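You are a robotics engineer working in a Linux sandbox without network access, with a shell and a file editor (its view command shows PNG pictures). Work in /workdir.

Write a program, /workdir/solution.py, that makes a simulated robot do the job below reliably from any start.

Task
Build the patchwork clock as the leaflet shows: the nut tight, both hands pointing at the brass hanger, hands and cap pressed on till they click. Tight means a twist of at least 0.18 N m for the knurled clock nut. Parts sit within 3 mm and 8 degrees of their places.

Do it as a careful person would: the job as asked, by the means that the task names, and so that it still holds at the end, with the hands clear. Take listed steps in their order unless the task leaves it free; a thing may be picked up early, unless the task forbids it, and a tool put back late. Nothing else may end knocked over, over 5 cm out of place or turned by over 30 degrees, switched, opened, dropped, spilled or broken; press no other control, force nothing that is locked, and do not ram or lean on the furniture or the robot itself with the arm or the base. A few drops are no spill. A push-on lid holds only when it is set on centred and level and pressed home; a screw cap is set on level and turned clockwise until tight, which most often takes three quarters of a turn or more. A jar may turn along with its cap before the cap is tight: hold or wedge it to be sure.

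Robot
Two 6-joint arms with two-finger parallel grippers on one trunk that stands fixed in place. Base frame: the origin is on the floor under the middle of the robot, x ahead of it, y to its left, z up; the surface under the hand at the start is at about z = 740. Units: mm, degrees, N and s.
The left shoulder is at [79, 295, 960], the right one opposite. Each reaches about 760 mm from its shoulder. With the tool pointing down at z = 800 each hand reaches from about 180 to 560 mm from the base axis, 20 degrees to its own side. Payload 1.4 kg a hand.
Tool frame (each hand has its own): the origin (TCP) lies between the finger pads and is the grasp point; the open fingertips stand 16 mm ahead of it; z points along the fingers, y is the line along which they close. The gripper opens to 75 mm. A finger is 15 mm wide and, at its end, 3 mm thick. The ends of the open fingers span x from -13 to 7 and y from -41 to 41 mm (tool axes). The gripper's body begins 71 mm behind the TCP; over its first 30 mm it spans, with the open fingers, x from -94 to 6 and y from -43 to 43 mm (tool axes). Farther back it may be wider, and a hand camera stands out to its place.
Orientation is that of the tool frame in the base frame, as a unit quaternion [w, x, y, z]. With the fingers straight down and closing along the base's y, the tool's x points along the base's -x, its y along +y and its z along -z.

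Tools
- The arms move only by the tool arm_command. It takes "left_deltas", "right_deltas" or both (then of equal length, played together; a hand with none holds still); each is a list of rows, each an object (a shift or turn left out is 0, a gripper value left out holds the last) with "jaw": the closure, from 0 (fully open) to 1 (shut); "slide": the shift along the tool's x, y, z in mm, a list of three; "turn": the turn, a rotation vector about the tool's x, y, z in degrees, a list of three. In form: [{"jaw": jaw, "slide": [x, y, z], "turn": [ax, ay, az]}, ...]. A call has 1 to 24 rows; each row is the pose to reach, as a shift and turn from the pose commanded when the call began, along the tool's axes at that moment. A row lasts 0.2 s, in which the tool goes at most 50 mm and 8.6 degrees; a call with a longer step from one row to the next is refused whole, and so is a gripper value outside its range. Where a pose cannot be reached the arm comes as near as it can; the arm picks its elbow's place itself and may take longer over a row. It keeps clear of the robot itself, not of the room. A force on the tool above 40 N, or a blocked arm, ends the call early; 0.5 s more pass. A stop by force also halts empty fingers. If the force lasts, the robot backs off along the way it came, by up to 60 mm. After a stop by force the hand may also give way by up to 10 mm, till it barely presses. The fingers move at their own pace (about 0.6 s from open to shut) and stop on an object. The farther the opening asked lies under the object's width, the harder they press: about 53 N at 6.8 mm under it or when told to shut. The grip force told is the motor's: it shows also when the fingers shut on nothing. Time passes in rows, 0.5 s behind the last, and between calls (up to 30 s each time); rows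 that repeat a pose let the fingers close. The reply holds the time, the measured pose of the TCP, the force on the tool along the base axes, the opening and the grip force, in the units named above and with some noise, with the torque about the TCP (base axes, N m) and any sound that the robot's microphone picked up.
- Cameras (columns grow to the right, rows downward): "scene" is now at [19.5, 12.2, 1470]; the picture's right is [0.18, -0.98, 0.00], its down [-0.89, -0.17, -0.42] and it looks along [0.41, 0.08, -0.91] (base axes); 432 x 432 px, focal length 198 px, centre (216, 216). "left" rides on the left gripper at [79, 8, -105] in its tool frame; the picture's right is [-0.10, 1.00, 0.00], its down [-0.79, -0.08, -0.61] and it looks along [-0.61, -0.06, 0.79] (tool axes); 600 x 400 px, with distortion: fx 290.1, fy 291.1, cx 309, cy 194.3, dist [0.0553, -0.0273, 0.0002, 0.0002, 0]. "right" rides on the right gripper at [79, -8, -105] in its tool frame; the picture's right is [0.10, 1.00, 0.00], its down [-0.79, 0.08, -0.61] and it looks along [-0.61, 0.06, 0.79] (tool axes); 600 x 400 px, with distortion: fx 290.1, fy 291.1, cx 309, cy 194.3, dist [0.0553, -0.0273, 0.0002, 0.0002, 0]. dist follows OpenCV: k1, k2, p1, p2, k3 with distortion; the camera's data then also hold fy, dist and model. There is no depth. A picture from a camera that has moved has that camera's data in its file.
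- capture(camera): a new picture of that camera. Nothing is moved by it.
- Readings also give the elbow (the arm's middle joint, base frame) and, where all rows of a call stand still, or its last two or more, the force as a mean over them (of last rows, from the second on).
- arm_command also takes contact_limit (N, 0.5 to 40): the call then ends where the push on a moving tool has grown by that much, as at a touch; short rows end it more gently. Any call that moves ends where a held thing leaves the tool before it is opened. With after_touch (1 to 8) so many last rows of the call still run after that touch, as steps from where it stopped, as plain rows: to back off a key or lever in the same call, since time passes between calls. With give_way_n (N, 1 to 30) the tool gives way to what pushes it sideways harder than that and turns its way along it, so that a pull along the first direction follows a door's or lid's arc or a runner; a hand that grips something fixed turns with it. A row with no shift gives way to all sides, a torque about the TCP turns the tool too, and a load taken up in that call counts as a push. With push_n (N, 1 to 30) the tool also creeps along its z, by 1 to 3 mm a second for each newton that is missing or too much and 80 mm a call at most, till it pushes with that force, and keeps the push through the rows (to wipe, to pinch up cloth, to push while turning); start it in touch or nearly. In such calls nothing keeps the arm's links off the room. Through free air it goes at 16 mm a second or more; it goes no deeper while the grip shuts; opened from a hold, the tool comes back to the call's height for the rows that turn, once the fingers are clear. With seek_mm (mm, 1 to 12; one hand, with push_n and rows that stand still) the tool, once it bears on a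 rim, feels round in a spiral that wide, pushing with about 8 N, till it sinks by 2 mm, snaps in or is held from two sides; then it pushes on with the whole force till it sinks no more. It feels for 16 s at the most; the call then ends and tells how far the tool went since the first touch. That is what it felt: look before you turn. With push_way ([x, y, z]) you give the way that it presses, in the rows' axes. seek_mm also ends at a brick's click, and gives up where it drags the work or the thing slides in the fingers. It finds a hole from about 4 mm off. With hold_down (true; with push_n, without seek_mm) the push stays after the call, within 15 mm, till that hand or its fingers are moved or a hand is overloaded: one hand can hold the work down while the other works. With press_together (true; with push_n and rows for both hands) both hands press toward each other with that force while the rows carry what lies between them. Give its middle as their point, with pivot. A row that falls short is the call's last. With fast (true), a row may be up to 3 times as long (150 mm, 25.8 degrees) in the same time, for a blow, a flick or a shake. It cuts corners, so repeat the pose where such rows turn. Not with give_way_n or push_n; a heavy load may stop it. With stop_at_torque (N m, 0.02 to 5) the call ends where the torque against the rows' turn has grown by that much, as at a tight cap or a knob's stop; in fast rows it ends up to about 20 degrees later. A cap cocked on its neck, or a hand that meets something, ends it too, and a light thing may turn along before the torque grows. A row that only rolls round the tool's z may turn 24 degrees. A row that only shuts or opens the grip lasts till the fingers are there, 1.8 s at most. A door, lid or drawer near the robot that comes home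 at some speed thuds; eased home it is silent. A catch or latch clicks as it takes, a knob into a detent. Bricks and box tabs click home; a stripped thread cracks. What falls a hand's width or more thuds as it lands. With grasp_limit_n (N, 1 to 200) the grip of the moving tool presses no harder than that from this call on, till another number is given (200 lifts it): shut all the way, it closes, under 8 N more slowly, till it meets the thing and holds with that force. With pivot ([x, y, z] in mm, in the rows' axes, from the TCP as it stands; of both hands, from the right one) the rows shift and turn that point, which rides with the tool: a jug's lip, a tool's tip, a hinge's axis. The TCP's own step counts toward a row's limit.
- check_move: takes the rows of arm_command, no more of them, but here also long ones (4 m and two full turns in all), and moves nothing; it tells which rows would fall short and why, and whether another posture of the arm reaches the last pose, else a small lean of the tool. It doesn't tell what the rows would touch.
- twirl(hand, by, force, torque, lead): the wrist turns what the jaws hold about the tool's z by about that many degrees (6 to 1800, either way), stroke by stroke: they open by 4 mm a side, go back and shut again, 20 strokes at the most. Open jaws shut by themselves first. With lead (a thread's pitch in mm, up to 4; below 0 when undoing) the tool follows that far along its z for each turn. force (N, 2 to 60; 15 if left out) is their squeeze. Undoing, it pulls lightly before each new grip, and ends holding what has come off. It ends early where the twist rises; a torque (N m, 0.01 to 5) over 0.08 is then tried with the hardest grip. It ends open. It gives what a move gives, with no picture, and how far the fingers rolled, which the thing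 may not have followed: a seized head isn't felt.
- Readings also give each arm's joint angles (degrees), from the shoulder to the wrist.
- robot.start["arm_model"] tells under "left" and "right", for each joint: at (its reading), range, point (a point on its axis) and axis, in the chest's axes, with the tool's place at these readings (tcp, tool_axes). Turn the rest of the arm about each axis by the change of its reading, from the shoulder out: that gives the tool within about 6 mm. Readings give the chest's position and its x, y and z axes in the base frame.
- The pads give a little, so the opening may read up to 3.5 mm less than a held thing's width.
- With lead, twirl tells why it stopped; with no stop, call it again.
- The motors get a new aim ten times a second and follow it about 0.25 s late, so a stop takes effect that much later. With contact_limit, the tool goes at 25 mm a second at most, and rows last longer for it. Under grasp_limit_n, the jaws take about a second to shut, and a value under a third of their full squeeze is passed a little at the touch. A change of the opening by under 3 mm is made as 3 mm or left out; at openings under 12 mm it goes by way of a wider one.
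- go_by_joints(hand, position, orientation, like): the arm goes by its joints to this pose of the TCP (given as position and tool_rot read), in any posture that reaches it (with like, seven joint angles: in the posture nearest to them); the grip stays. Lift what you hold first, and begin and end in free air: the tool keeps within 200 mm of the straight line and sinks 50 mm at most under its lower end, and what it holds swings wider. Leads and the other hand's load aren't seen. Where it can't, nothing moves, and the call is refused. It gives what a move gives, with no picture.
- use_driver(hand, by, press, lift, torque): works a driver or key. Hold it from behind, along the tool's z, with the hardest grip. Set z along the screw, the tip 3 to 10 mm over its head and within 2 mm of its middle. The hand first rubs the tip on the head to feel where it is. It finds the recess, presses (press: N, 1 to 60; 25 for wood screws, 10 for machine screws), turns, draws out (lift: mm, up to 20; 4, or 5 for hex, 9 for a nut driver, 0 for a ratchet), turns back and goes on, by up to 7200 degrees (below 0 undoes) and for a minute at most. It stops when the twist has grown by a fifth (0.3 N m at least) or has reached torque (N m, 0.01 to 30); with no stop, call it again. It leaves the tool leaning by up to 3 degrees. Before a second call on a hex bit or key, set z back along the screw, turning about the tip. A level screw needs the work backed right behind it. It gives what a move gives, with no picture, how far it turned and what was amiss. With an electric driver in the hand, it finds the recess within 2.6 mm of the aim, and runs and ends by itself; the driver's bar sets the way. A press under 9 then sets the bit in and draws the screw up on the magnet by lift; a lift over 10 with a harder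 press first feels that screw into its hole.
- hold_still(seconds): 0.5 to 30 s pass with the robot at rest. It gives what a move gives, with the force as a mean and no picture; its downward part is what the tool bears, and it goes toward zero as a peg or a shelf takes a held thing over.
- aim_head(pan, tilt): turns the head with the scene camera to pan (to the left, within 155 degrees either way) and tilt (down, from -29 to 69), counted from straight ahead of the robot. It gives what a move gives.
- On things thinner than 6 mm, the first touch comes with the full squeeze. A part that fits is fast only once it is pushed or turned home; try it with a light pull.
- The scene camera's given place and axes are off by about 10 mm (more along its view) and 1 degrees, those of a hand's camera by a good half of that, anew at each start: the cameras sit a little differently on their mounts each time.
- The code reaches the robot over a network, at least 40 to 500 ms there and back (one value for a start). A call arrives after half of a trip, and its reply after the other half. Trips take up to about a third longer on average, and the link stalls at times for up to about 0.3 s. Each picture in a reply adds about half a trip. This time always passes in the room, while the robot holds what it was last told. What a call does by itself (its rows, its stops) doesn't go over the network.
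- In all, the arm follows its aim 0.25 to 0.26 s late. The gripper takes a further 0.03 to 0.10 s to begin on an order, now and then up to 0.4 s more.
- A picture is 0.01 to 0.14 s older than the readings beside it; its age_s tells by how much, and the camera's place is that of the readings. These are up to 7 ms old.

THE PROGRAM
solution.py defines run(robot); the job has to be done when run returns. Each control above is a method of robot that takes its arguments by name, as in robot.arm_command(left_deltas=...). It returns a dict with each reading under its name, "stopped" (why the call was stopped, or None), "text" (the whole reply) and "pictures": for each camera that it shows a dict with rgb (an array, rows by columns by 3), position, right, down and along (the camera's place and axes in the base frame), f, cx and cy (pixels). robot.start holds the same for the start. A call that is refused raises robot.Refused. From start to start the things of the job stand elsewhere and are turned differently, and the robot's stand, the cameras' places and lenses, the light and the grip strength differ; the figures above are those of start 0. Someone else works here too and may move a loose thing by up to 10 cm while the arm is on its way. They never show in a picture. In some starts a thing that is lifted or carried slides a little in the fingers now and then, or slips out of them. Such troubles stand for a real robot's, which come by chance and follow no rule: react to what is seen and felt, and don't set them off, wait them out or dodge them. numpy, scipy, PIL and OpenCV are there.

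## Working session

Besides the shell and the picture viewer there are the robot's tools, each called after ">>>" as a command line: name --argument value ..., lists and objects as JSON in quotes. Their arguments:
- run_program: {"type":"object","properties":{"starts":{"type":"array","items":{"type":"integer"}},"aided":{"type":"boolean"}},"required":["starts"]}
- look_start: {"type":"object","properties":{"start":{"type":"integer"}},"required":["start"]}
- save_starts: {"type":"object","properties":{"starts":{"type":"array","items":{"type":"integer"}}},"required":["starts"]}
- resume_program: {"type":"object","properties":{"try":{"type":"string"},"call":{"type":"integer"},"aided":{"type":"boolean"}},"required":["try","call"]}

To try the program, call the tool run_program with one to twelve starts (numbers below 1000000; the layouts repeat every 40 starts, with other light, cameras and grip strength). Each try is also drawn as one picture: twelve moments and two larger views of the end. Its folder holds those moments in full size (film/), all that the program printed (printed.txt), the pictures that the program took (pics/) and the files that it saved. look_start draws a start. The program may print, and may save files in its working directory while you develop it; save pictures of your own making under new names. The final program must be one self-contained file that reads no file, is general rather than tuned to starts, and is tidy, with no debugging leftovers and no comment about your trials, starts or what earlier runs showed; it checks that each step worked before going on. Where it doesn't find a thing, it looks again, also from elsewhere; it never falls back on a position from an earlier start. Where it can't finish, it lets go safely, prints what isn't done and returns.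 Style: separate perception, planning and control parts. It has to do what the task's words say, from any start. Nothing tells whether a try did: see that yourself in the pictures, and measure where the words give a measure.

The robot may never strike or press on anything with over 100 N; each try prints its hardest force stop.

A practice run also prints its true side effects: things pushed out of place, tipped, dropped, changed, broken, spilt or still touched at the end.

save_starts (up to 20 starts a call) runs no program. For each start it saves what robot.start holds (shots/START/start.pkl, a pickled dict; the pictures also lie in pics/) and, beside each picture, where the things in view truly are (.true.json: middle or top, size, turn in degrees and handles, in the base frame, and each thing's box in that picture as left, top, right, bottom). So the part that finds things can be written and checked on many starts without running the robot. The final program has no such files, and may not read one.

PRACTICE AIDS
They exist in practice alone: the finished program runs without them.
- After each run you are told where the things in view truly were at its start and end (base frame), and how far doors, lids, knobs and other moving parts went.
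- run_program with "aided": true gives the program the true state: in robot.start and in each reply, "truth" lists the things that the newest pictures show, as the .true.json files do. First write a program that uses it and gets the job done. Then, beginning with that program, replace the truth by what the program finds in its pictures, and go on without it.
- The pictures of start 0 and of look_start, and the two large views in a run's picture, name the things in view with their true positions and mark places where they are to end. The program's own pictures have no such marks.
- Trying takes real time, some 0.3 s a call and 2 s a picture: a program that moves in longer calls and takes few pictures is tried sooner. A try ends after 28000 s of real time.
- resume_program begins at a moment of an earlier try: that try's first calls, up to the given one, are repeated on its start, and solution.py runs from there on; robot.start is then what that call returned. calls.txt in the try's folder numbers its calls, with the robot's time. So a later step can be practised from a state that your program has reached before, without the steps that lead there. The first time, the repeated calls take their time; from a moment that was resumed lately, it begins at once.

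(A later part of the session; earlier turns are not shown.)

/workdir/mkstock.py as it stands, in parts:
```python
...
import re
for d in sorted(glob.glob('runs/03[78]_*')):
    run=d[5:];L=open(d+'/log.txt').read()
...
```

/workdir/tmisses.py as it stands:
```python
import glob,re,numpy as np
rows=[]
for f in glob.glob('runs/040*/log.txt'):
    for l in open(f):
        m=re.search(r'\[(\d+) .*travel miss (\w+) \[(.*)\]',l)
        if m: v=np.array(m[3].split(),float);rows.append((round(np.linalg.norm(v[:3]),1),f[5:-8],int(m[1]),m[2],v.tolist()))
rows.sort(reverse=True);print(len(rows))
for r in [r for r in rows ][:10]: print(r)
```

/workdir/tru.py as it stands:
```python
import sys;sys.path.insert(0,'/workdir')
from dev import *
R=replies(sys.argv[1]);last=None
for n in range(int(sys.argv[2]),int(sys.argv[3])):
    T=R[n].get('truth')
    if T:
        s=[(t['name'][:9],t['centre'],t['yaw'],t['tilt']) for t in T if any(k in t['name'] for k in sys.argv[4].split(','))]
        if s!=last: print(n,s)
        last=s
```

>>> run_program --starts '[15,18,19,14,17,5,3,12,9,13,1,10]' --aided true

```text
start 15: the program ran to its end; ended at 369 s after 137 calls; force stops 0; side effects: none; picture: runs/040_start15/film.png
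truly, at the start (base frame, mm): clock back plate middle [545.0, 125.0, 777.0], turned -90.0 degrees; red fabric petal middle [536.0, -337.0, 746.0], turned 44.0 degrees; green fabric petal middle [444.0, -274.0, 746.0], turned 56.0 degrees; blue fabric petal middle [564.0, 330.0, 746.0], turned 125.0 degrees; purple fabric petal middle [355.0, 98.0, 746.0], turned 15.0 degrees; pink fabric petal middle [524.0, -72.0, 746.0], turned -107.0 degrees; red fabric petal middle [510.0, 504.0, 746.0], turned -142.0 degrees; yellow fabric petal middle [695.0, -25.0, 746.0], turned 113.0 degrees; green fabric petal middle [451.0, 291.0, 746.0], turned -123.0 degrees; blue fabric petal middle [591.0, -147.0, 746.0], turned -59.0 degrees; purple fabric petal middle [367.0, -8.0, 746.0], turned -102.0 degrees; pink fabric petal middle [692.0, 317.0, 746.0], turned 155.0 degrees; centre medallion middle [351.0, 392.0, 744.0], turned 86.0 degrees; knurled clock nut middle [372.0, 201.0, 744.0], turned -2.0 degrees; short hour hand middle [388.0, -98.0, 743.0], turned 160.0 degrees; long minute hand middle [513.0, -220.0, 743.0], turned 7.0 degrees
truly, at the end (base frame, mm): clock back plate middle [545.0, 125.0, 777.0], turned -90.0 degrees; red fabric petal middle [368.0, -301.0, 746.0], turned 75.0 degrees; yellow fabric petal middle [499.0, 426.0, 746.0], turned -74.0 degrees; green fabric petal middle [444.0, -274.0, 746.0], turned 56.0 degrees; blue fabric petal middle [564.0, 330.0, 746.0], turned 125.0 degrees; purple fabric petal middle [355.0, 98.0, 746.0], turned 15.0 degrees; pink fabric petal middle [524.0, -72.0, 746.0], turned -107.0 degrees; yellow fabric petal middle [692.0, -26.0, 746.0], turned 113.0 degrees; green fabric petal middle [451.0, 291.0, 746.0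], turned -123.0 degrees; blue fabric petal middle [591.0, -147.0, 746.0], turned -59.0 degrees; purple fabric petal middle [367.0, -8.0, 746.0], turned -102.0 degrees; pink fabric petal middle [692.0, 317.0, 746.0], turned 155.0 degrees; centre medallion middle [351.0, 392.0, 744.0], turned 86.0 degrees; knurled clock nut middle [372.0, 201.0, 744.0], turned -2.0 degrees; short hour hand middle [388.0, -98.0, 743.0], turned 160.0 degrees; long minute hand middle [513.0, -220.0, 743.0], turned 7.0 degrees
listed 17 at call 80 tape [322.  65. 740.]
listed 17 at call 80
pulled cap [ 753. -131.  740.] 713 -> [array([ 686., -155.,  740.])]
pulled yellow petal [698. -29. 740.] 693 -> [array([694., -26., 744.])]
outermost red petal [ 539. -341.  740.] 402 411
calls 137 clock 369.0 cpu 46

start 18: the program ran to its end; ended at 368 s after 142 calls; force stops 0; side effects: none; picture: runs/040_start18/film.png
truly, at the start (base frame, mm): clock back plate middle [397.0, -39.0, 777.0], turned -90.0 degrees; red fabric petal middle [407.0, -354.0, 746.0], turned 99.0 degrees; yellow fabric petal middle [557.0, -84.0, 746.0], turned -157.0 degrees; green fabric petal middle [620.0, -226.0, 746.0], turned -104.0 degrees; blue fabric petal middle [221.0, 122.0, 746.0], turned 2.0 degrees; purple fabric petal middle [304.0, 222.0, 746.0], turned 103.0 degrees; pink fabric petal middle [654.0, -311.0, 746.0], turned -46.0 degrees; red fabric petal middle [377.0, 276.0, 746.0], turned -9.0 degrees; yellow fabric petal middle [397.0, -202.0, 746.0], turned 88.0 degrees; green fabric petal middle [348.0, 103.0, 746.0], turned -74.0 degrees; blue fabric petal middle [201.0, -75.0, 746.0], turned 48.0 degrees; purple fabric petal middle [245.0, 6.0, 746.0], turned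 -178.0 degrees; pink fabric petal middle [583.0, 169.0, 746.0], turned 6.0 degrees; centre medallion middle [520.0, 298.0, 744.0], turned 76.0 degrees; knurled clock nut middle [376.0, 172.0, 744.0], turned -2.0 degrees; short hour hand middle [307.0, -443.0, 743.0], turned -17.0 degrees
truly, at the end (base frame, mm): clock back plate middle [397.0, -39.0, 777.0], turned -90.0 degrees; red fabric petal middle [407.0, -354.0, 746.0], turned 99.0 degrees; yellow fabric petal middle [557.0, -84.0, 746.0], turned -157.0 degrees; green fabric petal middle [566.0, -232.0, 746.0], turned -102.0 degrees; blue fabric petal middle [221.0, 122.0, 746.0], turned 2.0 degrees; purple fabric petal middle [304.0, 222.0, 746.0], turned 103.0 degrees; pink fabric petal middle [592.0, -281.0, 746.0], turned -41.0 degrees; red fabric petal middle [377.0, 276.0, 746.0], turned -9.0 degrees; yellow fabric petal middle [397.0, -202.0, 746.0], turned 88.0 degrees; green fabric petal middle [348.0, 103.0, 746.0], turned -74.0 degrees; blue fabric petal middle [201.0, -75.0, 746.0], turned 48.0 degrees; purple fabric petal middle [245.0, 6.0, 746.0], turned -178.0 degrees; pink fabric petal middle [583.0, 169.0, 746.0], turned 6.0 degrees; centre medallion middle [520.0, 298.0, 744.0], turned 76.0 degrees; knurled clock nut middle [376.0, 172.0, 744.0], turned -2.0 degrees; long minute hand middle [419.0, -459.0, 743.0], turned -101.0 degrees
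listed 17 at call 82 tape [172.  -9. 740.]
listed 17 at call 82
pulled pink petal [ 654. -311.  740.] 594 -> [array([ 606., -269.,  740.])]
pulled green petal [ 623. -226.  740.] 568 -> [array([ 568., -234.,  740.])]
outermost hour hand [ 301. -465.  740.] 537 535
calls 142 clock 368.4 cpu 41

start 19: the program ran to its end; ended at 327 s after 114 calls; force stops 0; side effects: none; picture: runs/040_start19/film.png
truly, at the start (base frame, mm): clock back plate middle [514.0, 153.0, 777.0], turned -86.0 degrees; red fabric petal middle [555.0, -241.0, 746.0], turned -4.0 degrees; yellow fabric petal middle [464.0, 484.0, 746.0], turned 64.0 degrees; green fabric petal middle [657.0, -242.0, 746.0], turned 145.0 degrees; purple fabric petal middle [366.0, 336.0, 746.0], turned -88.0 degrees; pink fabric petal middle [651.0, -26.0, 746.0], turned 166.0 degrees; red fabric petal middle [337.0, 469.0, 746.0], turned -6.0 degrees; yellow fabric petal middle [604.0, -157.0, 746.0], turned -106.0 degrees; green fabric petal middle [332.0, 250.0, 746.0], turned 54.0 degrees; blue fabric petal middle [564.0, -32.0, 746.0], turned 61.0 degrees; purple fabric petal middle [424.0, -55.0, 746.0], turned 167.0 degrees; pink fabric petal middle [575.0, 559.0, 746.0], turned -179.0 degrees; centre medallion middle [512.0, 341.0, 744.0], turned 45.0 degrees; knurled clock nut middle [400.0, 410.0, 744.0], turned -146.0 degrees; short hour hand middle [440.0, -217.0, 743.0], turned -156.0 degrees; long minute hand middle [549.0, -307.0, 743.0], turned -82.0 degrees
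truly, at the end (base frame, mm): clock back plate middle [514.0, 153.0, 777.0], turned -86.0 degrees; red fabric petal middle [546.0, -241.0, 746.0], turned 4.0 degrees; yellow fabric petal middle [464.0, 484.0, 746.0], turned 64.0 degrees; green fabric petal middle [590.0, -225.0, 746.0], turned 135.0 degrees; blue fabric petal middle [627.0, 471.0, 746.0], turned 98.0 degrees; purple fabric petal middle [366.0, 336.0, 746.0], turned -88.0 degrees; pink fabric petal middle [595.0, -39.0, 746.0], turned 173.0 degrees; red fabric petal middle [337.0, 469.0, 746.0], turned -6.0 degrees; yellow fabric petal middle [604.0, -157.0, 746.0], turned -106.0 degrees; green fabric petal middle [332.0, 250.0, 746.0], turned 54.0 degrees; blue fabric petal middle [553.0, -29.0, 746.0], turned 60.0 degrees; purple fabric petal middle [424.0, -55.0, 746.0], turned 167.0 degrees; centre medallion middle [512.0, 341.0, 744.0], turned 45.0 degrees; short hour hand middle [440.0, -217.0, 743.0], turned -156.0 degrees; long minute hand middle [549.0, -307.0, 743.0], turned -82.0 degrees; clock shaft cap middle [375.0, -165.0, 745.0], turned -3.0 degrees
listed 17 at call 80 tape [271. -15. 740.]
listed 17 at call 80
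pulled pink petal [655. -24. 740.] 656 -> [array([600., -38., 740.])]
pulled green petal [ 654. -242.  740.] 597 -> [array([ 591., -224.,  740.])]
outermost minute hand [ 513. -311.  740.] None 395
calls 114 clock 326.4 cpu 40

start 14: the program ran to its end; ended at 378 s after 147 calls; force stops 0; side effects: none; picture: runs/040_start14/film.png
truly, at the start (base frame, mm): clock back plate middle [433.0, 141.0, 777.0], turned 178.0 degrees; red fabric petal middle [623.0, -16.0, 746.0], turned -117.0 degrees; yellow fabric petal middle [441.0, 464.0, 746.0], turned 87.0 degrees; green fabric petal middle [437.0, -383.0, 746.0], turned 52.0 degrees; blue fabric petal middle [568.0, 175.0, 746.0], turned -6.0 degrees; purple fabric petal middle [599.0, 509.0, 746.0], turned -160.0 degrees; pink fabric petal middle [522.0, -37.0, 746.0], turned -172.0 degrees; red fabric petal middle [342.0, 381.0, 746.0], turned -19.0 degrees; yellow fabric petal middle [640.0, 116.0, 746.0], turned 18.0 degrees; green fabric petal middle [487.0, 335.0, 746.0], turned -42.0 degrees; blue fabric petal middle [592.0, -97.0, 746.0], turned -99.0 degrees; purple fabric petal middle [522.0, -334.0, 746.0], turned 25.0 degrees; pink fabric petal middle [587.0, 349.0, 746.0], turned -172.0 degrees; centre medallion middle [402.0, 557.0, 744.0], turned 123.0 degrees; knurled clock nut middle [299.0, 233.0, 744.0], turned -10.0 degrees; short hour hand middle [353.0, -172.0, 743.0], turned 176.0 degrees
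truly, at the end (base frame, mm): clock back plate middle [426.0, 139.0, 777.0], turned 178.0 degrees; red fabric petal middle [581.0, -76.0, 746.0], turned -102.0 degrees; yellow fabric petal middle [441.0, 464.0, 746.0], turned 87.0 degrees; green fabric petal middle [310.0, -21.0, 746.0], turned 135.0 degrees; blue fabric petal middle [568.0, 175.0, 746.0], turned -6.0 degrees; pink fabric petal middle [522.0, -37.0, 746.0], turned -172.0 degrees; red fabric petal middle [342.0, 381.0, 746.0], turned -19.0 degrees; yellow fabric petal middle [573.0, 116.0, 746.0], turned 25.0 degrees; green fabric petal middle [487.0, 335.0, 746.0], turned -42.0 degrees; blue fabric petal middle [591.0, -112.0, 746.0], turned -106.0 degrees; purple fabric petal middle [522.0, -334.0, 746.0], turned 25.0 degrees; pink fabric petal middle [587.0, 349.0, 746.0], turned -172.0 degrees; centre medallion middle [402.0, 557.0, 744.0], turned 123.0 degrees; knurled clock nut middle [299.0, 233.0, 744.0], turned -10.0 degrees; short hour hand middle [353.0, -172.0, 743.0], turned 176.0 degrees; long minute hand middle [437.0, -238.0, 743.0], turned -12.0 degrees
listed 17 at call 83 tape [271.  44. 740.]
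listed 17 at call 83
pulled red petal [628. -16. 740.] 635 -> [array([583., -76., 740.])]
pulled yellow petal [640. 115. 740.] 609 -> [array([575., 114., 740.])]
outermost green petal [ 435. -386.  740.] 448 456
calls 147 clock 377.6 cpu 43

start 17: the program ran to its end; ended at 322 s after 118 calls; force stops 0; side effects: none; picture: runs/040_start17/film.png
truly, at the start (base frame, mm): clock back plate middle [555.0, 135.0, 777.0], turned -176.0 degrees; red fabric petal middle [594.0, -44.0, 746.0], turned 179.0 degrees; yellow fabric petal middle [345.0, 19.0, 746.0], turned -135.0 degrees; green fabric petal middle [432.0, -90.0, 746.0], turned -99.0 degrees; blue fabric petal middle [532.0, 330.0, 746.0], turned 38.0 degrees; purple fabric petal middle [370.0, 324.0, 746.0], turned 70.0 degrees; pink fabric petal middle [370.0, 91.0, 746.0], turned -93.0 degrees; red fabric petal middle [572.0, 443.0, 746.0], turned -13.0 degrees; yellow fabric petal middle [554.0, -159.0, 746.0], turned 86.0 degrees; green fabric petal middle [398.0, 237.0, 746.0], turned -10.0 degrees; blue fabric petal middle [570.0, -310.0, 746.0], turned -84.0 degrees; purple fabric petal middle [439.0, -257.0, 746.0], turned 65.0 degrees; pink fabric petal middle [349.0, 503.0, 746.0], turned 169.0 degrees; centre medallion middle [428.0, 448.0, 744.0], turned -163.0 degrees; knurled clock nut middle [685.0, 306.0, 744.0], turned -154.0 degrees; short hour hand middle [343.0, -143.0, 743.0], turned 10.0 degrees
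truly, at the end (base frame, mm): clock back plate middle [555.0, 135.0, 777.0], turned -176.0 degrees; red fabric petal middle [527.0, -68.0, 746.0], turned 163.0 degrees; yellow fabric petal middle [345.0, 19.0, 746.0], turned -135.0 degrees; green fabric petal middle [432.0, -90.0, 746.0], turned -99.0 degrees; blue fabric petal middle [532.0, 330.0, 746.0], turned 38.0 degrees; purple fabric petal middle [370.0, 324.0, 746.0], turned 70.0 degrees; pink fabric petal middle [370.0, 91.0, 746.0], turned -93.0 degrees; red fabric petal middle [572.0, 443.0, 746.0], turned -13.0 degrees; yellow fabric petal middle [554.0, -159.0, 746.0], turned 86.0 degrees; green fabric petal middle [398.0, 237.0, 746.0], turned -10.0 degrees; blue fabric petal middle [570.0, -310.0, 746.0], turned -84.0 degrees; purple fabric petal middle [439.0, -257.0, 746.0], turned 65.0 degrees; pink fabric petal middle [349.0, 503.0, 746.0], turned 169.0 degrees; centre medallion middle [428.0, 448.0, 744.0], turned -163.0 degrees; knurled clock nut middle [615.0, 303.0, 744.0], turned -154.0 degrees; short hour hand middle [343.0, -143.0, 743.0], turned 10.0 degrees
listed 17 at call 80 tape [271.  79. 740.]
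listed 17 at call 80
pulled nut [686. 306. 740.] 626 -> [array([615., 301., 740.])]
pulled red petal [593. -47. 740.] 590 -> [array([529., -68., 740.])]
outermost minute hand [ 329. -316.  740.] None 395
calls 118 clock 322.4 cpu 41

start 5: the program ran to its end; ended at 365 s after 117 calls; force stops 0; side effects: none; picture: runs/040_start5/film.png
truly, at the start (base frame, mm): clock back plate middle [411.0, 65.0, 777.0], turned -80.0 degrees; red fabric petal middle [440.0, -212.0, 746.0], turned -161.0 degrees; yellow fabric petal middle [589.0, 75.0, 746.0], turned -54.0 degrees; green fabric petal middle [389.0, -134.0, 746.0], turned 91.0 degrees; blue fabric petal middle [531.0, 217.0, 746.0], turned -88.0 degrees; purple fabric petal middle [473.0, 408.0, 746.0], turned 164.0 degrees; pink fabric petal middle [551.0, -100.0, 746.0], turned -16.0 degrees; red fabric petal middle [329.0, 304.0, 746.0], turned -97.0 degrees; yellow fabric petal middle [576.0, -340.0, 746.0], turned -109.0 degrees; green fabric petal middle [640.0, 218.0, 746.0], turned 142.0 degrees; blue fabric petal middle [633.0, -100.0, 746.0], turned -104.0 degrees; purple fabric petal middle [319.0, -411.0, 746.0], turned -150.0 degrees; pink fabric petal middle [646.0, 427.0, 746.0], turned 6.0 degrees; centre medallion middle [576.0, 312.0, 744.0], turned 132.0 degrees; knurled clock nut middle [618.0, 146.0, 744.0], turned -31.0 degrees; short hour hand middle [467.0, -292.0, 743.0], turned -68.0 degrees
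truly, at the end (base frame, mm): clock back plate middle [440.0, 153.0, 777.0], turned -92.0 degrees; red fabric petal middle [440.0, -212.0, 746.0], turned -161.0 degrees; yellow fabric petal middle [589.0, 75.0, 746.0], turned -54.0 degrees; green fabric petal middle [389.0, -134.0, 746.0], turned 91.0 degrees; blue fabric petal middle [531.0, 217.0, 746.0], turned -88.0 degrees; purple fabric petal middle [473.0, 408.0, 746.0], turned 164.0 degrees; pink fabric petal middle [551.0, -100.0, 746.0], turned -16.0 degrees; red fabric petal middle [329.0, 304.0, 746.0], turned -97.0 degrees; yellow fabric petal middle [576.0, -340.0, 746.0], turned -109.0 degrees; green fabric petal middle [640.0, 218.0, 746.0], turned 142.0 degrees; blue fabric petal middle [597.0, -147.0, 746.0], turned -97.0 degrees; purple fabric petal middle [319.0, -411.0, 746.0], turned -150.0 degrees; pink fabric petal middle [568.0, 418.0, 746.0], turned 14.0 degrees; centre medallion middle [576.0, 312.0, 744.0], turned 132.0 degrees; knurled clock nut middle [618.0, 146.0, 744.0], turned -31.0 degrees; short hour hand middle [467.0, -292.0, 743.0], turned -68.0 degrees
listed 17 at call 81 tape [272.  50. 740.]
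listed 17 at call 81
pulled blue petal [ 636. -101.  740.] 609 -> [array([ 598., -147.,  740.])]
pulled pink petal [651. 431. 740.] 605 -> [array([572., 420., 740.])]
outermost minute hand [ 467. -457.  740.] None 527
calls 117 clock 364.9 cpu 49

start 3: the program ran to its end; ended at 277 s after 98 calls; force stops 0; side effects: none; picture: runs/040_start3/film.png
truly, at the start (base frame, mm): clock back plate middle [505.0, 139.0, 777.0], turned -180.0 degrees; red fabric petal middle [260.0, -307.0, 746.0], turned 59.0 degrees; yellow fabric petal middle [466.0, 365.0, 746.0], turned -44.0 degrees; green fabric petal middle [573.0, -105.0, 746.0], turned 151.0 degrees; blue fabric petal middle [387.0, 511.0, 746.0], turned 49.0 degrees; purple fabric petal middle [336.0, 182.0, 746.0], turned -10.0 degrees; pink fabric petal middle [681.0, -188.0, 746.0], turned 46.0 degrees; red fabric petal middle [599.0, 415.0, 746.0], turned 165.0 degrees; yellow fabric petal middle [306.0, -27.0, 746.0], turned -32.0 degrees; green fabric petal middle [588.0, 336.0, 746.0], turned -70.0 degrees; blue fabric petal middle [520.0, -282.0, 746.0], turned 1.0 degrees; purple fabric petal middle [323.0, 89.0, 746.0], turned 38.0 degrees; pink fabric petal middle [273.0, 345.0, 746.0], turned -32.0 degrees; centre medallion middle [362.0, 398.0, 744.0], turned 3.0 degrees; knurled clock nut middle [494.0, 558.0, 744.0], turned -77.0 degrees; short hour hand middle [396.0, -116.0, 743.0], turned 55.0 degrees
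truly, at the end (base frame, mm): clock back plate middle [505.0, 139.0, 777.0], turned -180.0 degrees; red fabric petal middle [260.0, -307.0, 746.0], turned 59.0 degrees; yellow fabric petal middle [466.0, 365.0, 746.0], turned -44.0 degrees; green fabric petal middle [573.0, -105.0, 746.0], turned 151.0 degrees; blue fabric petal middle [387.0, 511.0, 746.0], turned 49.0 degrees; purple fabric petal middle [336.0, 182.0, 746.0], turned -10.0 degrees; pink fabric petal middle [627.0, -216.0, 746.0], turned 43.0 degrees; red fabric petal middle [599.0, 415.0, 746.0], turned 165.0 degrees; yellow fabric petal middle [306.0, -27.0, 746.0], turned -32.0 degrees; green fabric petal middle [588.0, 336.0, 746.0], turned -70.0 degrees; blue fabric petal middle [520.0, -282.0, 746.0], turned 1.0 degrees; purple fabric petal middle [323.0, 89.0, 746.0], turned 38.0 degrees; pink fabric petal middle [273.0, 345.0, 746.0], turned -32.0 degrees; centre medallion middle [362.0, 398.0, 744.0], turned 3.0 degrees; short hour hand middle [396.0, -116.0, 743.0], turned 55.0 degrees; long minute hand middle [404.0, -365.0, 743.0], turned -176.0 degrees
listed 17 at call 81 tape [221.  69. 740.]
listed 17 at call 81
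pulled pink petal [ 679. -189.  740.] 629 -> [array([ 632., -216.,  740.])]
outermost minute hand [ 398. -333.  740.] None 403
calls 98 clock 276.5 cpu 42

start 12: the program ran to its end; ended at 411 s after 143 calls; force stops 0; side effects: none; picture: runs/040_start12/film.png
truly, at the start (base frame, mm): clock back plate middle [480.0, 155.0, 777.0], turned -96.0 degrees; red fabric petal middle [509.0, -356.0, 746.0], turned 21.0 degrees; yellow fabric petal middle [649.0, 287.0, 746.0], turned 44.0 degrees; green fabric petal middle [337.0, -32.0, 746.0], turned -92.0 degrees; blue fabric petal middle [539.0, 355.0, 746.0], turned 145.0 degrees; purple fabric petal middle [435.0, 372.0, 746.0], turned -79.0 degrees; pink fabric petal middle [507.0, -68.0, 746.0], turned 107.0 degrees; red fabric petal middle [395.0, 548.0, 746.0], turned -29.0 degrees; yellow fabric petal middle [606.0, -31.0, 746.0], turned -119.0 degrees; green fabric petal middle [503.0, 547.0, 746.0], turned -168.0 degrees; blue fabric petal middle [658.0, 63.0, 746.0], turned -6.0 degrees; purple fabric petal middle [306.0, 174.0, 746.0], turned -16.0 degrees; pink fabric petal middle [325.0, 371.0, 746.0], turned -111.0 degrees; centre medallion middle [535.0, 465.0, 744.0], turned 80.0 degrees; knurled clock nut middle [592.0, 536.0, 744.0], turned -56.0 degrees; short hour hand middle [383.0, -219.0, 743.0], turned 111.0 degrees
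truly, at the end (base frame, mm): clock back plate middle [480.0, 155.0, 777.0], turned -96.0 degrees; red fabric petal middle [307.0, -160.0, 746.0], turned 30.0 degrees; yellow fabric petal middle [649.0, 287.0, 746.0], turned 44.0 degrees; green fabric petal middle [337.0, -32.0, 746.0], turned -92.0 degrees; blue fabric petal middle [539.0, 355.0, 746.0], turned 145.0 degrees; purple fabric petal middle [435.0, 372.0, 746.0], turned -79.0 degrees; pink fabric petal middle [507.0, -68.0, 746.0], turned 107.0 degrees; red fabric petal middle [395.0, 548.0, 746.0], turned -29.0 degrees; yellow fabric petal middle [558.0, -93.0, 746.0], turned -112.0 degrees; green fabric petal middle [503.0, 547.0, 746.0], turned -168.0 degrees; blue fabric petal middle [596.0, 92.0, 746.0], turned -5.0 degrees; purple fabric petal middle [306.0, 174.0, 746.0], turned -16.0 degrees; pink fabric petal middle [325.0, 371.0, 746.0], turned -111.0 degrees; short hour hand middle [383.0, -219.0, 743.0], turned 111.0 degrees; long minute hand middle [402.0, -354.0, 743.0], turned 110.0 degrees; clock shaft cap middle [377.0, -111.0, 745.0], turned 19.0 degrees
listed 17 at call 83 tape [272. 101. 740.]
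listed 17 at call 83
pulled blue petal [660.  61. 740.] 646 -> [array([601.,  91., 740.])]
pulled yellow petal [611. -32. 740.] 613 -> [array([560., -93., 740.])]
outermost red petal [ 510. -358.  740.] 427 428
calls 143 clock 410.8 cpu 50

start 9: the program ran to its end; ended at 525 s after 198 calls; force stops 0; side effects: none; picture: runs/040_start9/film.png
truly, at the start (base frame, mm): clock back plate middle [409.0, 14.0, 777.0], turned -87.0 degrees; red fabric petal middle [475.0, -311.0, 746.0], turned -77.0 degrees; yellow fabric petal middle [568.0, 201.0, 746.0], turned 52.0 degrees; green fabric petal middle [276.0, -273.0, 746.0], turned -43.0 degrees; blue fabric petal middle [577.0, 113.0, 746.0], turned 25.0 degrees; purple fabric petal middle [381.0, 289.0, 746.0], turned 89.0 degrees; pink fabric petal middle [488.0, -428.0, 746.0], turned -49.0 degrees; red fabric petal middle [251.0, 50.0, 746.0], turned 157.0 degrees; yellow fabric petal middle [373.0, -322.0, 746.0], turned 125.0 degrees; green fabric petal middle [390.0, 166.0, 746.0], turned 19.0 degrees; blue fabric petal middle [586.0, -107.0, 746.0], turned -75.0 degrees; purple fabric petal middle [422.0, -138.0, 746.0], turned 3.0 degrees; pink fabric petal middle [282.0, 260.0, 746.0], turned -24.0 degrees; centre medallion middle [485.0, 357.0, 744.0], turned -87.0 degrees; knurled clock nut middle [623.0, 367.0, 744.0], turned 22.0 degrees; short hour hand middle [277.0, -387.0, 743.0], turned 97.0 degrees
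truly, at the end (base frame, mm): clock back plate middle [455.0, -10.0, 777.0], turned -86.0 degrees; red fabric petal middle [475.0, -311.0, 746.0], turned -77.0 degrees; yellow fabric petal middle [568.0, 201.0, 746.0], turned 52.0 degrees; green fabric petal middle [276.0, -273.0, 746.0], turned -43.0 degrees; blue fabric petal middle [577.0, 113.0, 746.0], turned 25.0 degrees; purple fabric petal middle [381.0, 289.0, 746.0], turned 89.0 degrees; pink fabric petal middle [488.0, -428.0, 746.0], turned -49.0 degrees; red fabric petal middle [251.0, 50.0, 746.0], turned 157.0 degrees; yellow fabric petal middle [373.0, -322.0, 746.0], turned 125.0 degrees; green fabric petal middle [390.0, 166.0, 746.0], turned 19.0 degrees; blue fabric petal middle [538.0, -142.0, 746.0], turned -76.0 degrees; purple fabric petal middle [422.0, -138.0, 746.0], turned 3.0 degrees; pink fabric petal middle [282.0, 260.0, 746.0], turned -24.0 degrees; centre medallion middle [485.0, 357.0, 744.0], turned -87.0 degrees; knurled clock nut middle [573.0, 323.0, 744.0], turned 23.0 degrees; long minute hand middle [365.0, -534.0, 743.0], turned -39.0 degrees
listed 17 at call 161 tape [222. -91. 740.]
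listed 17 at call 161
pulled nut [622. 372. 740.] 567 -> [array([574., 324., 740.])]
pulled blue petal [ 587. -106.  740.] 562 -> [array([ 540., -141.,  740.])]
outermost minute hand [ 342. -560.  740.] None 630
calls 198 clock 524.7 cpu 55

start 13: the program ran to its end; ended at 375 s after 141 calls; force stops 0; side effects: none; picture: runs/040_start13/film.png
truly, at the start (base frame, mm): clock back plate middle [418.0, 155.0, 777.0], turned -93.0 degrees; red fabric petal middle [217.0, -179.0, 746.0], turned 6.0 degrees; yellow fabric petal middle [244.0, 535.0, 746.0], turned 130.0 degrees; green fabric petal middle [386.0, -3.0, 746.0], turned 46.0 degrees; blue fabric petal middle [253.0, 257.0, 746.0], turned 53.0 degrees; purple fabric petal middle [369.0, 502.0, 746.0], turned 102.0 degrees; pink fabric petal middle [623.0, -98.0, 746.0], turned 101.0 degrees; red fabric petal middle [396.0, 583.0, 746.0], turned 80.0 degrees; yellow fabric petal middle [316.0, -130.0, 746.0], turned -90.0 degrees; green fabric petal middle [296.0, 345.0, 746.0], turned 163.0 degrees; blue fabric petal middle [283.0, 0.0, 746.0], turned 164.0 degrees; purple fabric petal middle [309.0, -284.0, 746.0], turned 36.0 degrees; pink fabric petal middle [480.0, 306.0, 746.0], turned 99.0 degrees; centre medallion middle [475.0, 429.0, 744.0], turned -103.0 degrees; knurled clock nut middle [376.0, 339.0, 744.0], turned -47.0 degrees; short hour hand middle [398.0, -177.0, 743.0], turned 103.0 degrees
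truly, at the end (base frame, mm): clock back plate middle [418.0, 155.0, 777.0], turned -93.0 degrees; red fabric petal middle [217.0, -179.0, 746.0], turned 6.0 degrees; yellow fabric petal middle [244.0, 535.0, 746.0], turned 130.0 degrees; green fabric petal middle [386.0, -3.0, 746.0], turned 46.0 degrees; blue fabric petal middle [253.0, 257.0, 746.0], turned 53.0 degrees; purple fabric petal middle [369.0, 502.0, 746.0], turned 102.0 degrees; pink fabric petal middle [564.0, -148.0, 746.0], turned 111.0 degrees; red fabric petal middle [396.0, 583.0, 746.0], turned 80.0 degrees; yellow fabric petal middle [316.0, -130.0, 746.0], turned -90.0 degrees; green fabric petal middle [296.0, 345.0, 746.0], turned 163.0 degrees; blue fabric petal middle [283.0, 0.0, 746.0], turned 164.0 degrees; purple fabric petal middle [349.0, -280.0, 746.0], turned 0.0 degrees; pink fabric petal middle [480.0, 306.0, 746.0], turned 99.0 degrees; centre medallion middle [475.0, 429.0, 744.0], turned -103.0 degrees; short hour hand middle [398.0, -177.0, 743.0], turned 103.0 degrees; long minute hand middle [510.0, -272.0, 743.0], turned -75.0 degrees
listed 17 at call 82 tape [170. 101. 740.]
listed 17 at call 82
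pulled pink petal [625. -99. 740.] 600 -> [array([ 588., -146.,  740.])]
pulled cap [ 631. -171.  740.] 585 -> [array([ 547., -182.,  740.])]
outermost purple petal [ 308. -286.  740.] 391 395
calls 141 clock 374.8 cpu 51

start 1: the program ran to its end; ended at 289 s after 108 calls; force stops 0; side effects: none; picture: runs/040_start1/film.png
truly, at the start (base frame, mm): clock back plate middle [395.0, -10.0, 777.0], turned -88.0 degrees; red fabric petal middle [419.0, -387.0, 746.0], turned -46.0 degrees; yellow fabric petal middle [472.0, 415.0, 746.0], turned 127.0 degrees; green fabric petal middle [359.0, -171.0, 746.0], turned 41.0 degrees; blue fabric petal middle [515.0, 256.0, 746.0], turned 93.0 degrees; purple fabric petal middle [271.0, 368.0, 746.0], turned 167.0 degrees; pink fabric petal middle [429.0, -507.0, 746.0], turned 28.0 degrees; red fabric petal middle [363.0, 263.0, 746.0], turned -18.0 degrees; yellow fabric petal middle [534.0, -374.0, 746.0], turned 90.0 degrees; green fabric petal middle [222.0, 59.0, 746.0], turned -166.0 degrees; blue fabric petal middle [563.0, -151.0, 746.0], turned -88.0 degrees; purple fabric petal middle [487.0, -197.0, 746.0], turned -180.0 degrees; pink fabric petal middle [375.0, 176.0, 746.0], turned -58.0 degrees; centre medallion middle [496.0, 145.0, 744.0], turned 25.0 degrees; knurled clock nut middle [335.0, 333.0, 744.0], turned -125.0 degrees; short hour hand middle [285.0, -357.0, 743.0], turned 128.0 degrees
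truly, at the end (base frame, mm): clock back plate middle [395.0, -10.0, 777.0], turned -88.0 degrees; red fabric petal middle [419.0, -387.0, 746.0], turned -46.0 degrees; yellow fabric petal middle [472.0, 415.0, 746.0], turned 127.0 degrees; green fabric petal middle [359.0, -171.0, 746.0], turned 41.0 degrees; blue fabric petal middle [515.0, 256.0, 746.0], turned 93.0 degrees; purple fabric petal middle [271.0, 368.0, 746.0], turned 167.0 degrees; pink fabric petal middle [464.0, -299.0, 746.0], turned 75.0 degrees; red fabric petal middle [363.0, 263.0, 746.0], turned -18.0 degrees; yellow fabric petal middle [534.0, -374.0, 746.0], turned 90.0 degrees; green fabric petal middle [222.0, 59.0, 746.0], turned -166.0 degrees; blue fabric petal middle [563.0, -151.0, 746.0], turned -88.0 degrees; purple fabric petal middle [487.0, -197.0, 746.0], turned -180.0 degrees; pink fabric petal middle [375.0, 176.0, 746.0], turned -58.0 degrees; centre medallion middle [496.0, 145.0, 744.0], turned 25.0 degrees; long minute hand middle [285.0, -542.0, 743.0], turned 168.0 degrees; clock shaft cap middle [361.0, -340.0, 745.0], turned -164.0 degrees
listed 17 at call 83 tape [171.  -5. 740.]
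listed 17 at call 83
outermost pink petal [ 431. -512.  740.] 569 582
calls 108 clock 288.9 cpu 38

start 10: the program ran to its end; ended at 357 s after 130 calls; force stops 0; side effects: none; picture: runs/040_start10/film.png
truly, at the start (base frame, mm): clock back plate middle [395.0, 25.0, 777.0], turned -90.0 degrees; red fabric petal middle [225.0, -406.0, 746.0], turned -140.0 degrees; yellow fabric petal middle [351.0, 192.0, 746.0], turned 96.0 degrees; green fabric petal middle [236.0, -138.0, 746.0], turned -105.0 degrees; blue fabric petal middle [317.0, 286.0, 746.0], turned -155.0 degrees; purple fabric petal middle [302.0, 388.0, 746.0], turned -136.0 degrees; pink fabric petal middle [547.0, -245.0, 746.0], turned -105.0 degrees; red fabric petal middle [620.0, 390.0, 746.0], turned 139.0 degrees; yellow fabric petal middle [555.0, 84.0, 746.0], turned 61.0 degrees; green fabric petal middle [204.0, 30.0, 746.0], turned -174.0 degrees; blue fabric petal middle [365.0, -174.0, 746.0], turned 11.0 degrees; purple fabric petal middle [358.0, -486.0, 746.0], turned 159.0 degrees; pink fabric petal middle [214.0, 169.0, 746.0], turned 126.0 degrees; centre medallion middle [473.0, 279.0, 744.0], turned 122.0 degrees; knurled clock nut middle [480.0, 196.0, 744.0], turned -173.0 degrees; short hour hand middle [353.0, -279.0, 743.0], turned -10.0 degrees
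truly, at the end (base frame, mm): clock back plate middle [395.0, 25.0, 777.0], turned -90.0 degrees; red fabric petal middle [225.0, -406.0, 746.0], turned -140.0 degrees; yellow fabric petal middle [351.0, 192.0, 746.0], turned 96.0 degrees; green fabric petal middle [236.0, -138.0, 746.0], turned -105.0 degrees; blue fabric petal middle [317.0, 286.0, 746.0], turned -155.0 degrees; purple fabric petal middle [302.0, 388.0, 746.0], turned -136.0 degrees; pink fabric petal middle [547.0, -245.0, 746.0], turned -105.0 degrees; red fabric petal middle [560.0, 404.0, 746.0], turned 123.0 degrees; yellow fabric petal middle [555.0, 84.0, 746.0], turned 61.0 degrees; green fabric petal middle [204.0, 30.0, 746.0], turned -174.0 degrees; blue fabric petal middle [365.0, -174.0, 746.0], turned 11.0 degrees; purple fabric petal middle [428.0, -240.0, 746.0], turned 156.0 degrees; pink fabric petal middle [214.0, 169.0, 746.0], turned 126.0 degrees; centre medallion middle [473.0, 279.0, 744.0], turned 122.0 degrees; knurled clock nut middle [480.0, 196.0, 744.0], turned -173.0 degrees; short hour hand middle [353.0, -279.0, 743.0], turned -10.0 degrees
listed 17 at call 85 tape [171.  24. 740.]
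listed 17 at call 85
pulled red petal [624. 393. 740.] 572 -> [array([562., 404., 740.])]
outermost purple petal [ 357. -487.  740.] 558 557
calls 130 clock 357.1 cpu 43
```

```bash
cd /workdir && W=260 ./lg 040_start15 "PULL|WIPED|TROUBLE|TEXT|travel miss|line miss|sink|PRESS|STRAYS| sight" 80 125; echo; W=260 ./lg 040_start14 "PULL|WIPED|TROUBLE|TEXT|travel miss|line miss|sink|PRESS|STRAYS| sight" 83 125; python tru.py 040_start14 83 147 plate
```

```text
[80 196s] PULL_IN
[80 196s] PULL cap [ 752.91 -131.16 740. ] (right, [ 18., 84., -51., 9., -3., -87.], [-68., -17., -0.]
[82 232s] travel miss right [ 0.98 1.3 1.75 0.2 -1.03 0.16]
[83 232s] sight [2.86 1.79 0.03 0. 0. 0. ]
[85 239s] line miss [-0.86 1.79 -0.8 -0.06 0.12 0.25] F [-14.45 -4.11 3.45]
[86 241s] sink left 4.52 None
[87 243s] PRESS -4.0 F [3.49 0.99 3.9 ] at [ 233.92 -247.43 -12.38] lead -53 w 0.0
[88 248s] WIPED from [ 763.51 -125.19 752.05] to [ 695.99 -144.81 749.16] F [ 7.96 1.62 -0.31]
[92 260s] travel miss right [1.91 0.4 0.4 0.11 0.03 0.1 ]
[94 265s] travel miss right [-1.77 -2.86 -2.5 -0.12 0.41 -0.22]
[96 270s] travel miss right [-2.32 -0.8 -3.16 -0.41 0.42 0.05]
[97 270s] STRAYS cap [([ 685.94, -154.95, 742.49], 4, 13]
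[97 270s] PULL_IN
[97 270s] PULL yellow petal [698.19 -28.65 740. ] (right, [ 24., 80., -46., 8., 15., -102.], [-51., -48., -0.]
[99 284s] travel miss right [ 1.73 -0.17 1.43 0.05 -0.55 -0.1 ]
[100 284s] sight [-0.2 2.05 1.58 0. 0. 1.11]
[101 289s] line miss [ 0.77 -2.25 -0.29 0.03 0.11 -0.27] F [-13.11 -6.43 3.31]
[102 291s] sink left 3.02 None
[103 293s] PRESS -4.0 F [5.09 1.94 4.06] at [ 190.02 -131.71 -10.76] lead -52 w 0.0
[104 298s] WIPED from [721.02 -7.76 754.6 ] to [664.25 -55.02 742.46] F [ 7.68 3.92 -2.14]
[107 308s] travel miss right [-0.36 2.18 -1.8 0.27 0.29 0.18]
[109 314s] travel miss right [ 1.55 -2.05 -0.6 -0.42 0.02 -0.22]
[111 318s] travel miss right [-1.06 -1.67 0.34 -0.31 0.06 -0.16]
[112 318s] STRAYS yellow petal [([693.52, -26.11, 744.09], 1, -157]
[113 325s] travel miss right [ 0.32 -1.24 0.16 0.15 -0.07 -0.13]
[114 325s] sight [-1.44 0.84 0.54 0. 0. 0.57]
[115 328s] line miss [-0.86 -0.39 1.01 -0.13 0.05 -0.12] F [-0.32 -0.14 2.58]
[117 330s] line miss [ 1.29 -0.48 1.58 0.03 -0.11 0.06] F [ 0.27 -0.32 2.59]
[125 346s] travel miss right [-3.24 0.56 -2.9 0.09 0.96 -0.11]

[83 198s] PULL_IN
[83 198s] PULL red petal [627.89 -16.35 740. ] (right, [ 28., 66., -21., 2., 14., -93.], [-48., -51., -0.]
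[85 231s] travel miss right [-2.72 -0.72 -2.59 0.1 0.07 -0.01]
[86 231s] sight [-3.71 0.35 1.49 0. 0. -0.74]
[87 235s] line miss [ 2.18 -0.37 1.75 0.13 -0.42 -0.27] F [-9.33 -5.02 2.46]
[88 238s] sink left 1.40 None
[89 240s] PRESS -4.0 F [1.02 0.61 4.25] at [149.08 211.27 -12.66] lead -43 w 0.0
[90 244s] WIPED from [641.76 0.29 752.89] to [585.54 -47.82 742.98] F [ 5.98 4.38 -1.61]
[93 252s] travel miss right [-0.81 1.42 -2.23 0.07 0.01 0.23]
[95 257s] travel miss right [ 0.29 -2.47 0.3 -0.43 0.13 -0.19]
[98 263s] travel miss right [-3.95 0.49 -1.37 -0.58 0.82 1.31]
[99 263s] STRAYS red petal [([582.64, -75.6 , 740.01], 0, -12]
[99 263s] PULL_IN
[99 263s] PULL yellow petal [639.67 114.81 740. ] (left, [ -18., 58., -3., -7., 14., -105.], [-70., -3., -0.]
[101 274s] travel miss right [-1.04 1.78 1.25 0.16 -0.29 0.11]
[104 283s] travel miss left [-1.04 -1.56 -2.21 0.01 0.19 -0.05]
[105 283s] sight [ 3.61 2.28 1.82 0. 0. -0.74]
[106 287s] line miss [ 2.27 -1.98 1.82 -0.07 -0.48 -0.29] F [-8.91 2.2 2.69]
[107 290s] sink left 2.38 None
[108 291s] PRESS -4.0 F [ 3.68 -1.29 4.05] at [ 31.77 224.73 -11.32] lead -41 w 0.0
[109 296s] WIPED from [658.75 116.83 754.2 ] to [589.87 117.93 752.37] F [ 6.17 -1.53 0.15]
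[113 308s] travel miss left [ 0.69 -1.09 2.77 -0.55 -0.49 -0.12]
[116 315s] travel miss left [ 0.09 0.6 -0.61 0.03 -0.06 0.38]
[118 319s] travel miss left [-0.45 2.16 0.69 0.2 -0.02 0.2 ]
[119 319s] STRAYS yellow petal [([574.91, 114.32, 740.83], 1, 115]
[120 326s] travel miss left [-0.03 0.75 0.28 0.18 0.09 -0.27]
[122 332s] travel miss right [-0.34 -1.28 -0.68 -0.16 0.1 -0.02]
[123 332s] sight [ 3.15 2.6 -0.01 0. 0. -0.76]
[124 335s] line miss [-0.4 -0.38 0.24 -0.24 -0.16 -0.16] F [-0.48 -0.64 2.89]
83 [('clock bac', [433.0, 141.0, 777.0], 178.0, 0)]
112 [('clock bac', [426.0, 139.0, 777.0], 178.0, 0)]
```

```bash
cd /workdir && sed -i "s/runs\/03\[78\]/runs\/040/; s/if 'start14' not in r\[1\] and 'start19' not in r\[1\]\]\[:22\]/][:10]/" tmisses.py && python tmisses.py; grep -h -E "TROUBLE|TEXT|REFUSED" runs/040_*/log.txt | cut -c1-200 | head -20; grep -h "offsets" runs/040_*/log.txt | sed -E 's/array|np.float64| +/ /g' | cut -c1-200; grep -c LOOK_AROUND runs/040_*/log.txt
```

```text
610
(np.float64(9.8), '040_start5', 101, 'left', [7.63, 2.5, 5.69, 0.28, -1.85, 0.24])
(np.float64(8.3), '040_start18', 74, 'left', [0.36, -3.62, 7.46, -1.54, -0.01, 0.14])
(np.float64(7.2), '040_start13', 84, 'right', [-5.31, -0.44, -4.77, -0.07, 0.61, 0.15])
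(np.float64(6.4), '040_start9', 182, 'right', [-5.19, -3.45, -1.43, -0.24, 0.61, -0.07])
(np.float64(6.0), '040_start9', 148, 'left', [-3.29, 5.0, 0.38, 0.14, 0.49, -0.04])
(np.float64(5.8), '040_start5', 11, 'left', [-3.92, 4.32, 0.21, 0.26, 1.04, 0.35])
(np.float64(5.7), '040_start9', 165, 'left', [4.7, 2.74, 1.84, -0.05, -1.04, -0.02])
(np.float64(5.6), '040_start17', 29, 'right', [-1.37, 2.55, -4.74, -0.12, 0.46, 0.36])
(np.float64(5.5), '040_start5', 83, 'right', [-2.56, -0.46, -4.88, 0.1, 0.19, 0.29])
(np.float64(5.3), '040_start9', 7, 'left', [-1.43, -0.78, -5.06, 0.23, 0.5, 0.04])
[83 207s] offsets [ ([-0.13, 0.68, -0.17, -0.87, -0.04, 1.55]),  ([ 0.31, 0.74, -0.4 , 0.73, -1.28, 2.75])] plate [380.09 -11.4 763.5 ] 2.3930719130818296
[85 213s] offsets [ ([-0.41, 0.95, -0.12, -3.46, 1.53, 1.49]),  ([-0.16, 0.75, -0.23, -1.59, 1.17, 2.47])] plate [380.28 23.62 763.5 ] -0.08083541893014418
[83 217s] offsets [ ([ 0.01, 0.98, 0.17, 3.29, -0.37, 0.72]),  ([ 0.25, 0.53, 0.83, 1.28, -0.84, -1.36])] plate [466.97 156.26 763.5 ] -5.610963818632068
[82 202s] offsets [ ([-0.28, 1.06, -1.08, -1.88, 2.25, -0.02]),  ([ 0.14, 0.8 , -0.4 , -0.09, 0.16, 3.09])] plate [402.89 155.23 763.5 ] -3.3216638941009458
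[83 198s] offsets [ ([-0.11, 0.78, -0.25, 1.98, -0.37, -3.26]),  ([ 0.56, 0.82, 0.13, 0.67, -1.29, 0.31])] plate [433.57 155.55 763.5 ] -91.85368283142157
[80 196s] offsets [ ([-0.07, 0.75, 0.12, 2.98, 0.49, -4.47]),  ([ 0.28, 0.58, 0.18, 2.23, -1. , 3.81])] plate [531.77 124.33 763.5 ] -0.234638716214398
[80 192s] offsets [ ([ 0.11, 1.03, -0.02, 0.83, -0.78, -1.78]),  ([-0.01, 1.45, 0.45, -1.23, 0.38, 2.33])] plate [556.26 151.43 763.5 ] -86.38208746352733
[82 194s] offsets [ ([-0.05, 0.88, -0. , 2.9 , 0.11, 1.67]),  ([ 0.41, 0.72, -0.62, 4.98, -0.5 , 4.25])] plate [382.67 -39.43 763.5 ] 0.013539223171841138
[80 202s] offsets [ ([0.21, 0.69, 0.26, 2.19, 1.01, 2.89]),  ([ 0.32, 0.43, 0.07, 4.66, -1.12, -0.2 ])] plate [502.19 152.42 763.5 ] 3.8991290228363873
[81 200s] offsets [ ([ 0.36, 0.89, -0.36, -1.4 , -1.25, 2.74]),  ([ 0.42, 1.08, 0.08, -3.01, -1.27, 3.69])] plate [506.33 154.76 763.5 ] -89.7272680627925
[81 221s] offsets [ ([ 0.04, 0.83, -0.07, -4.43, 0.13, -2.76]),  ([-0.21, 1.03, 0.08, 0.22, 1.53, 1.17])] plate [396.15 61.9 763.5 ] 9.976909970443286
[161 395s] offsets [ ([-0.05, 0.7 , 0.1 , -3.02, -0.92, -2.67]),  ([ 0.52, 0.72, -0.01, 2.47, -1. , 1.2 ])] plate [440.47 -10.4 763.5 ] 3.6256631035798907
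runs/040_start1/log.txt:0
runs/040_start10/log.txt:1
runs/040_start12/log.txt:2
runs/040_start13/log.txt:2
runs/040_start14/log.txt:2
runs/040_start15/log.txt:2
runs/040_start17/log.txt:2
runs/040_start18/log.txt:2
runs/040_start19/log.txt:2
runs/040_start3/log.txt:1
runs/040_start5/log.txt:2
runs/040_start9/log.txt:2
```

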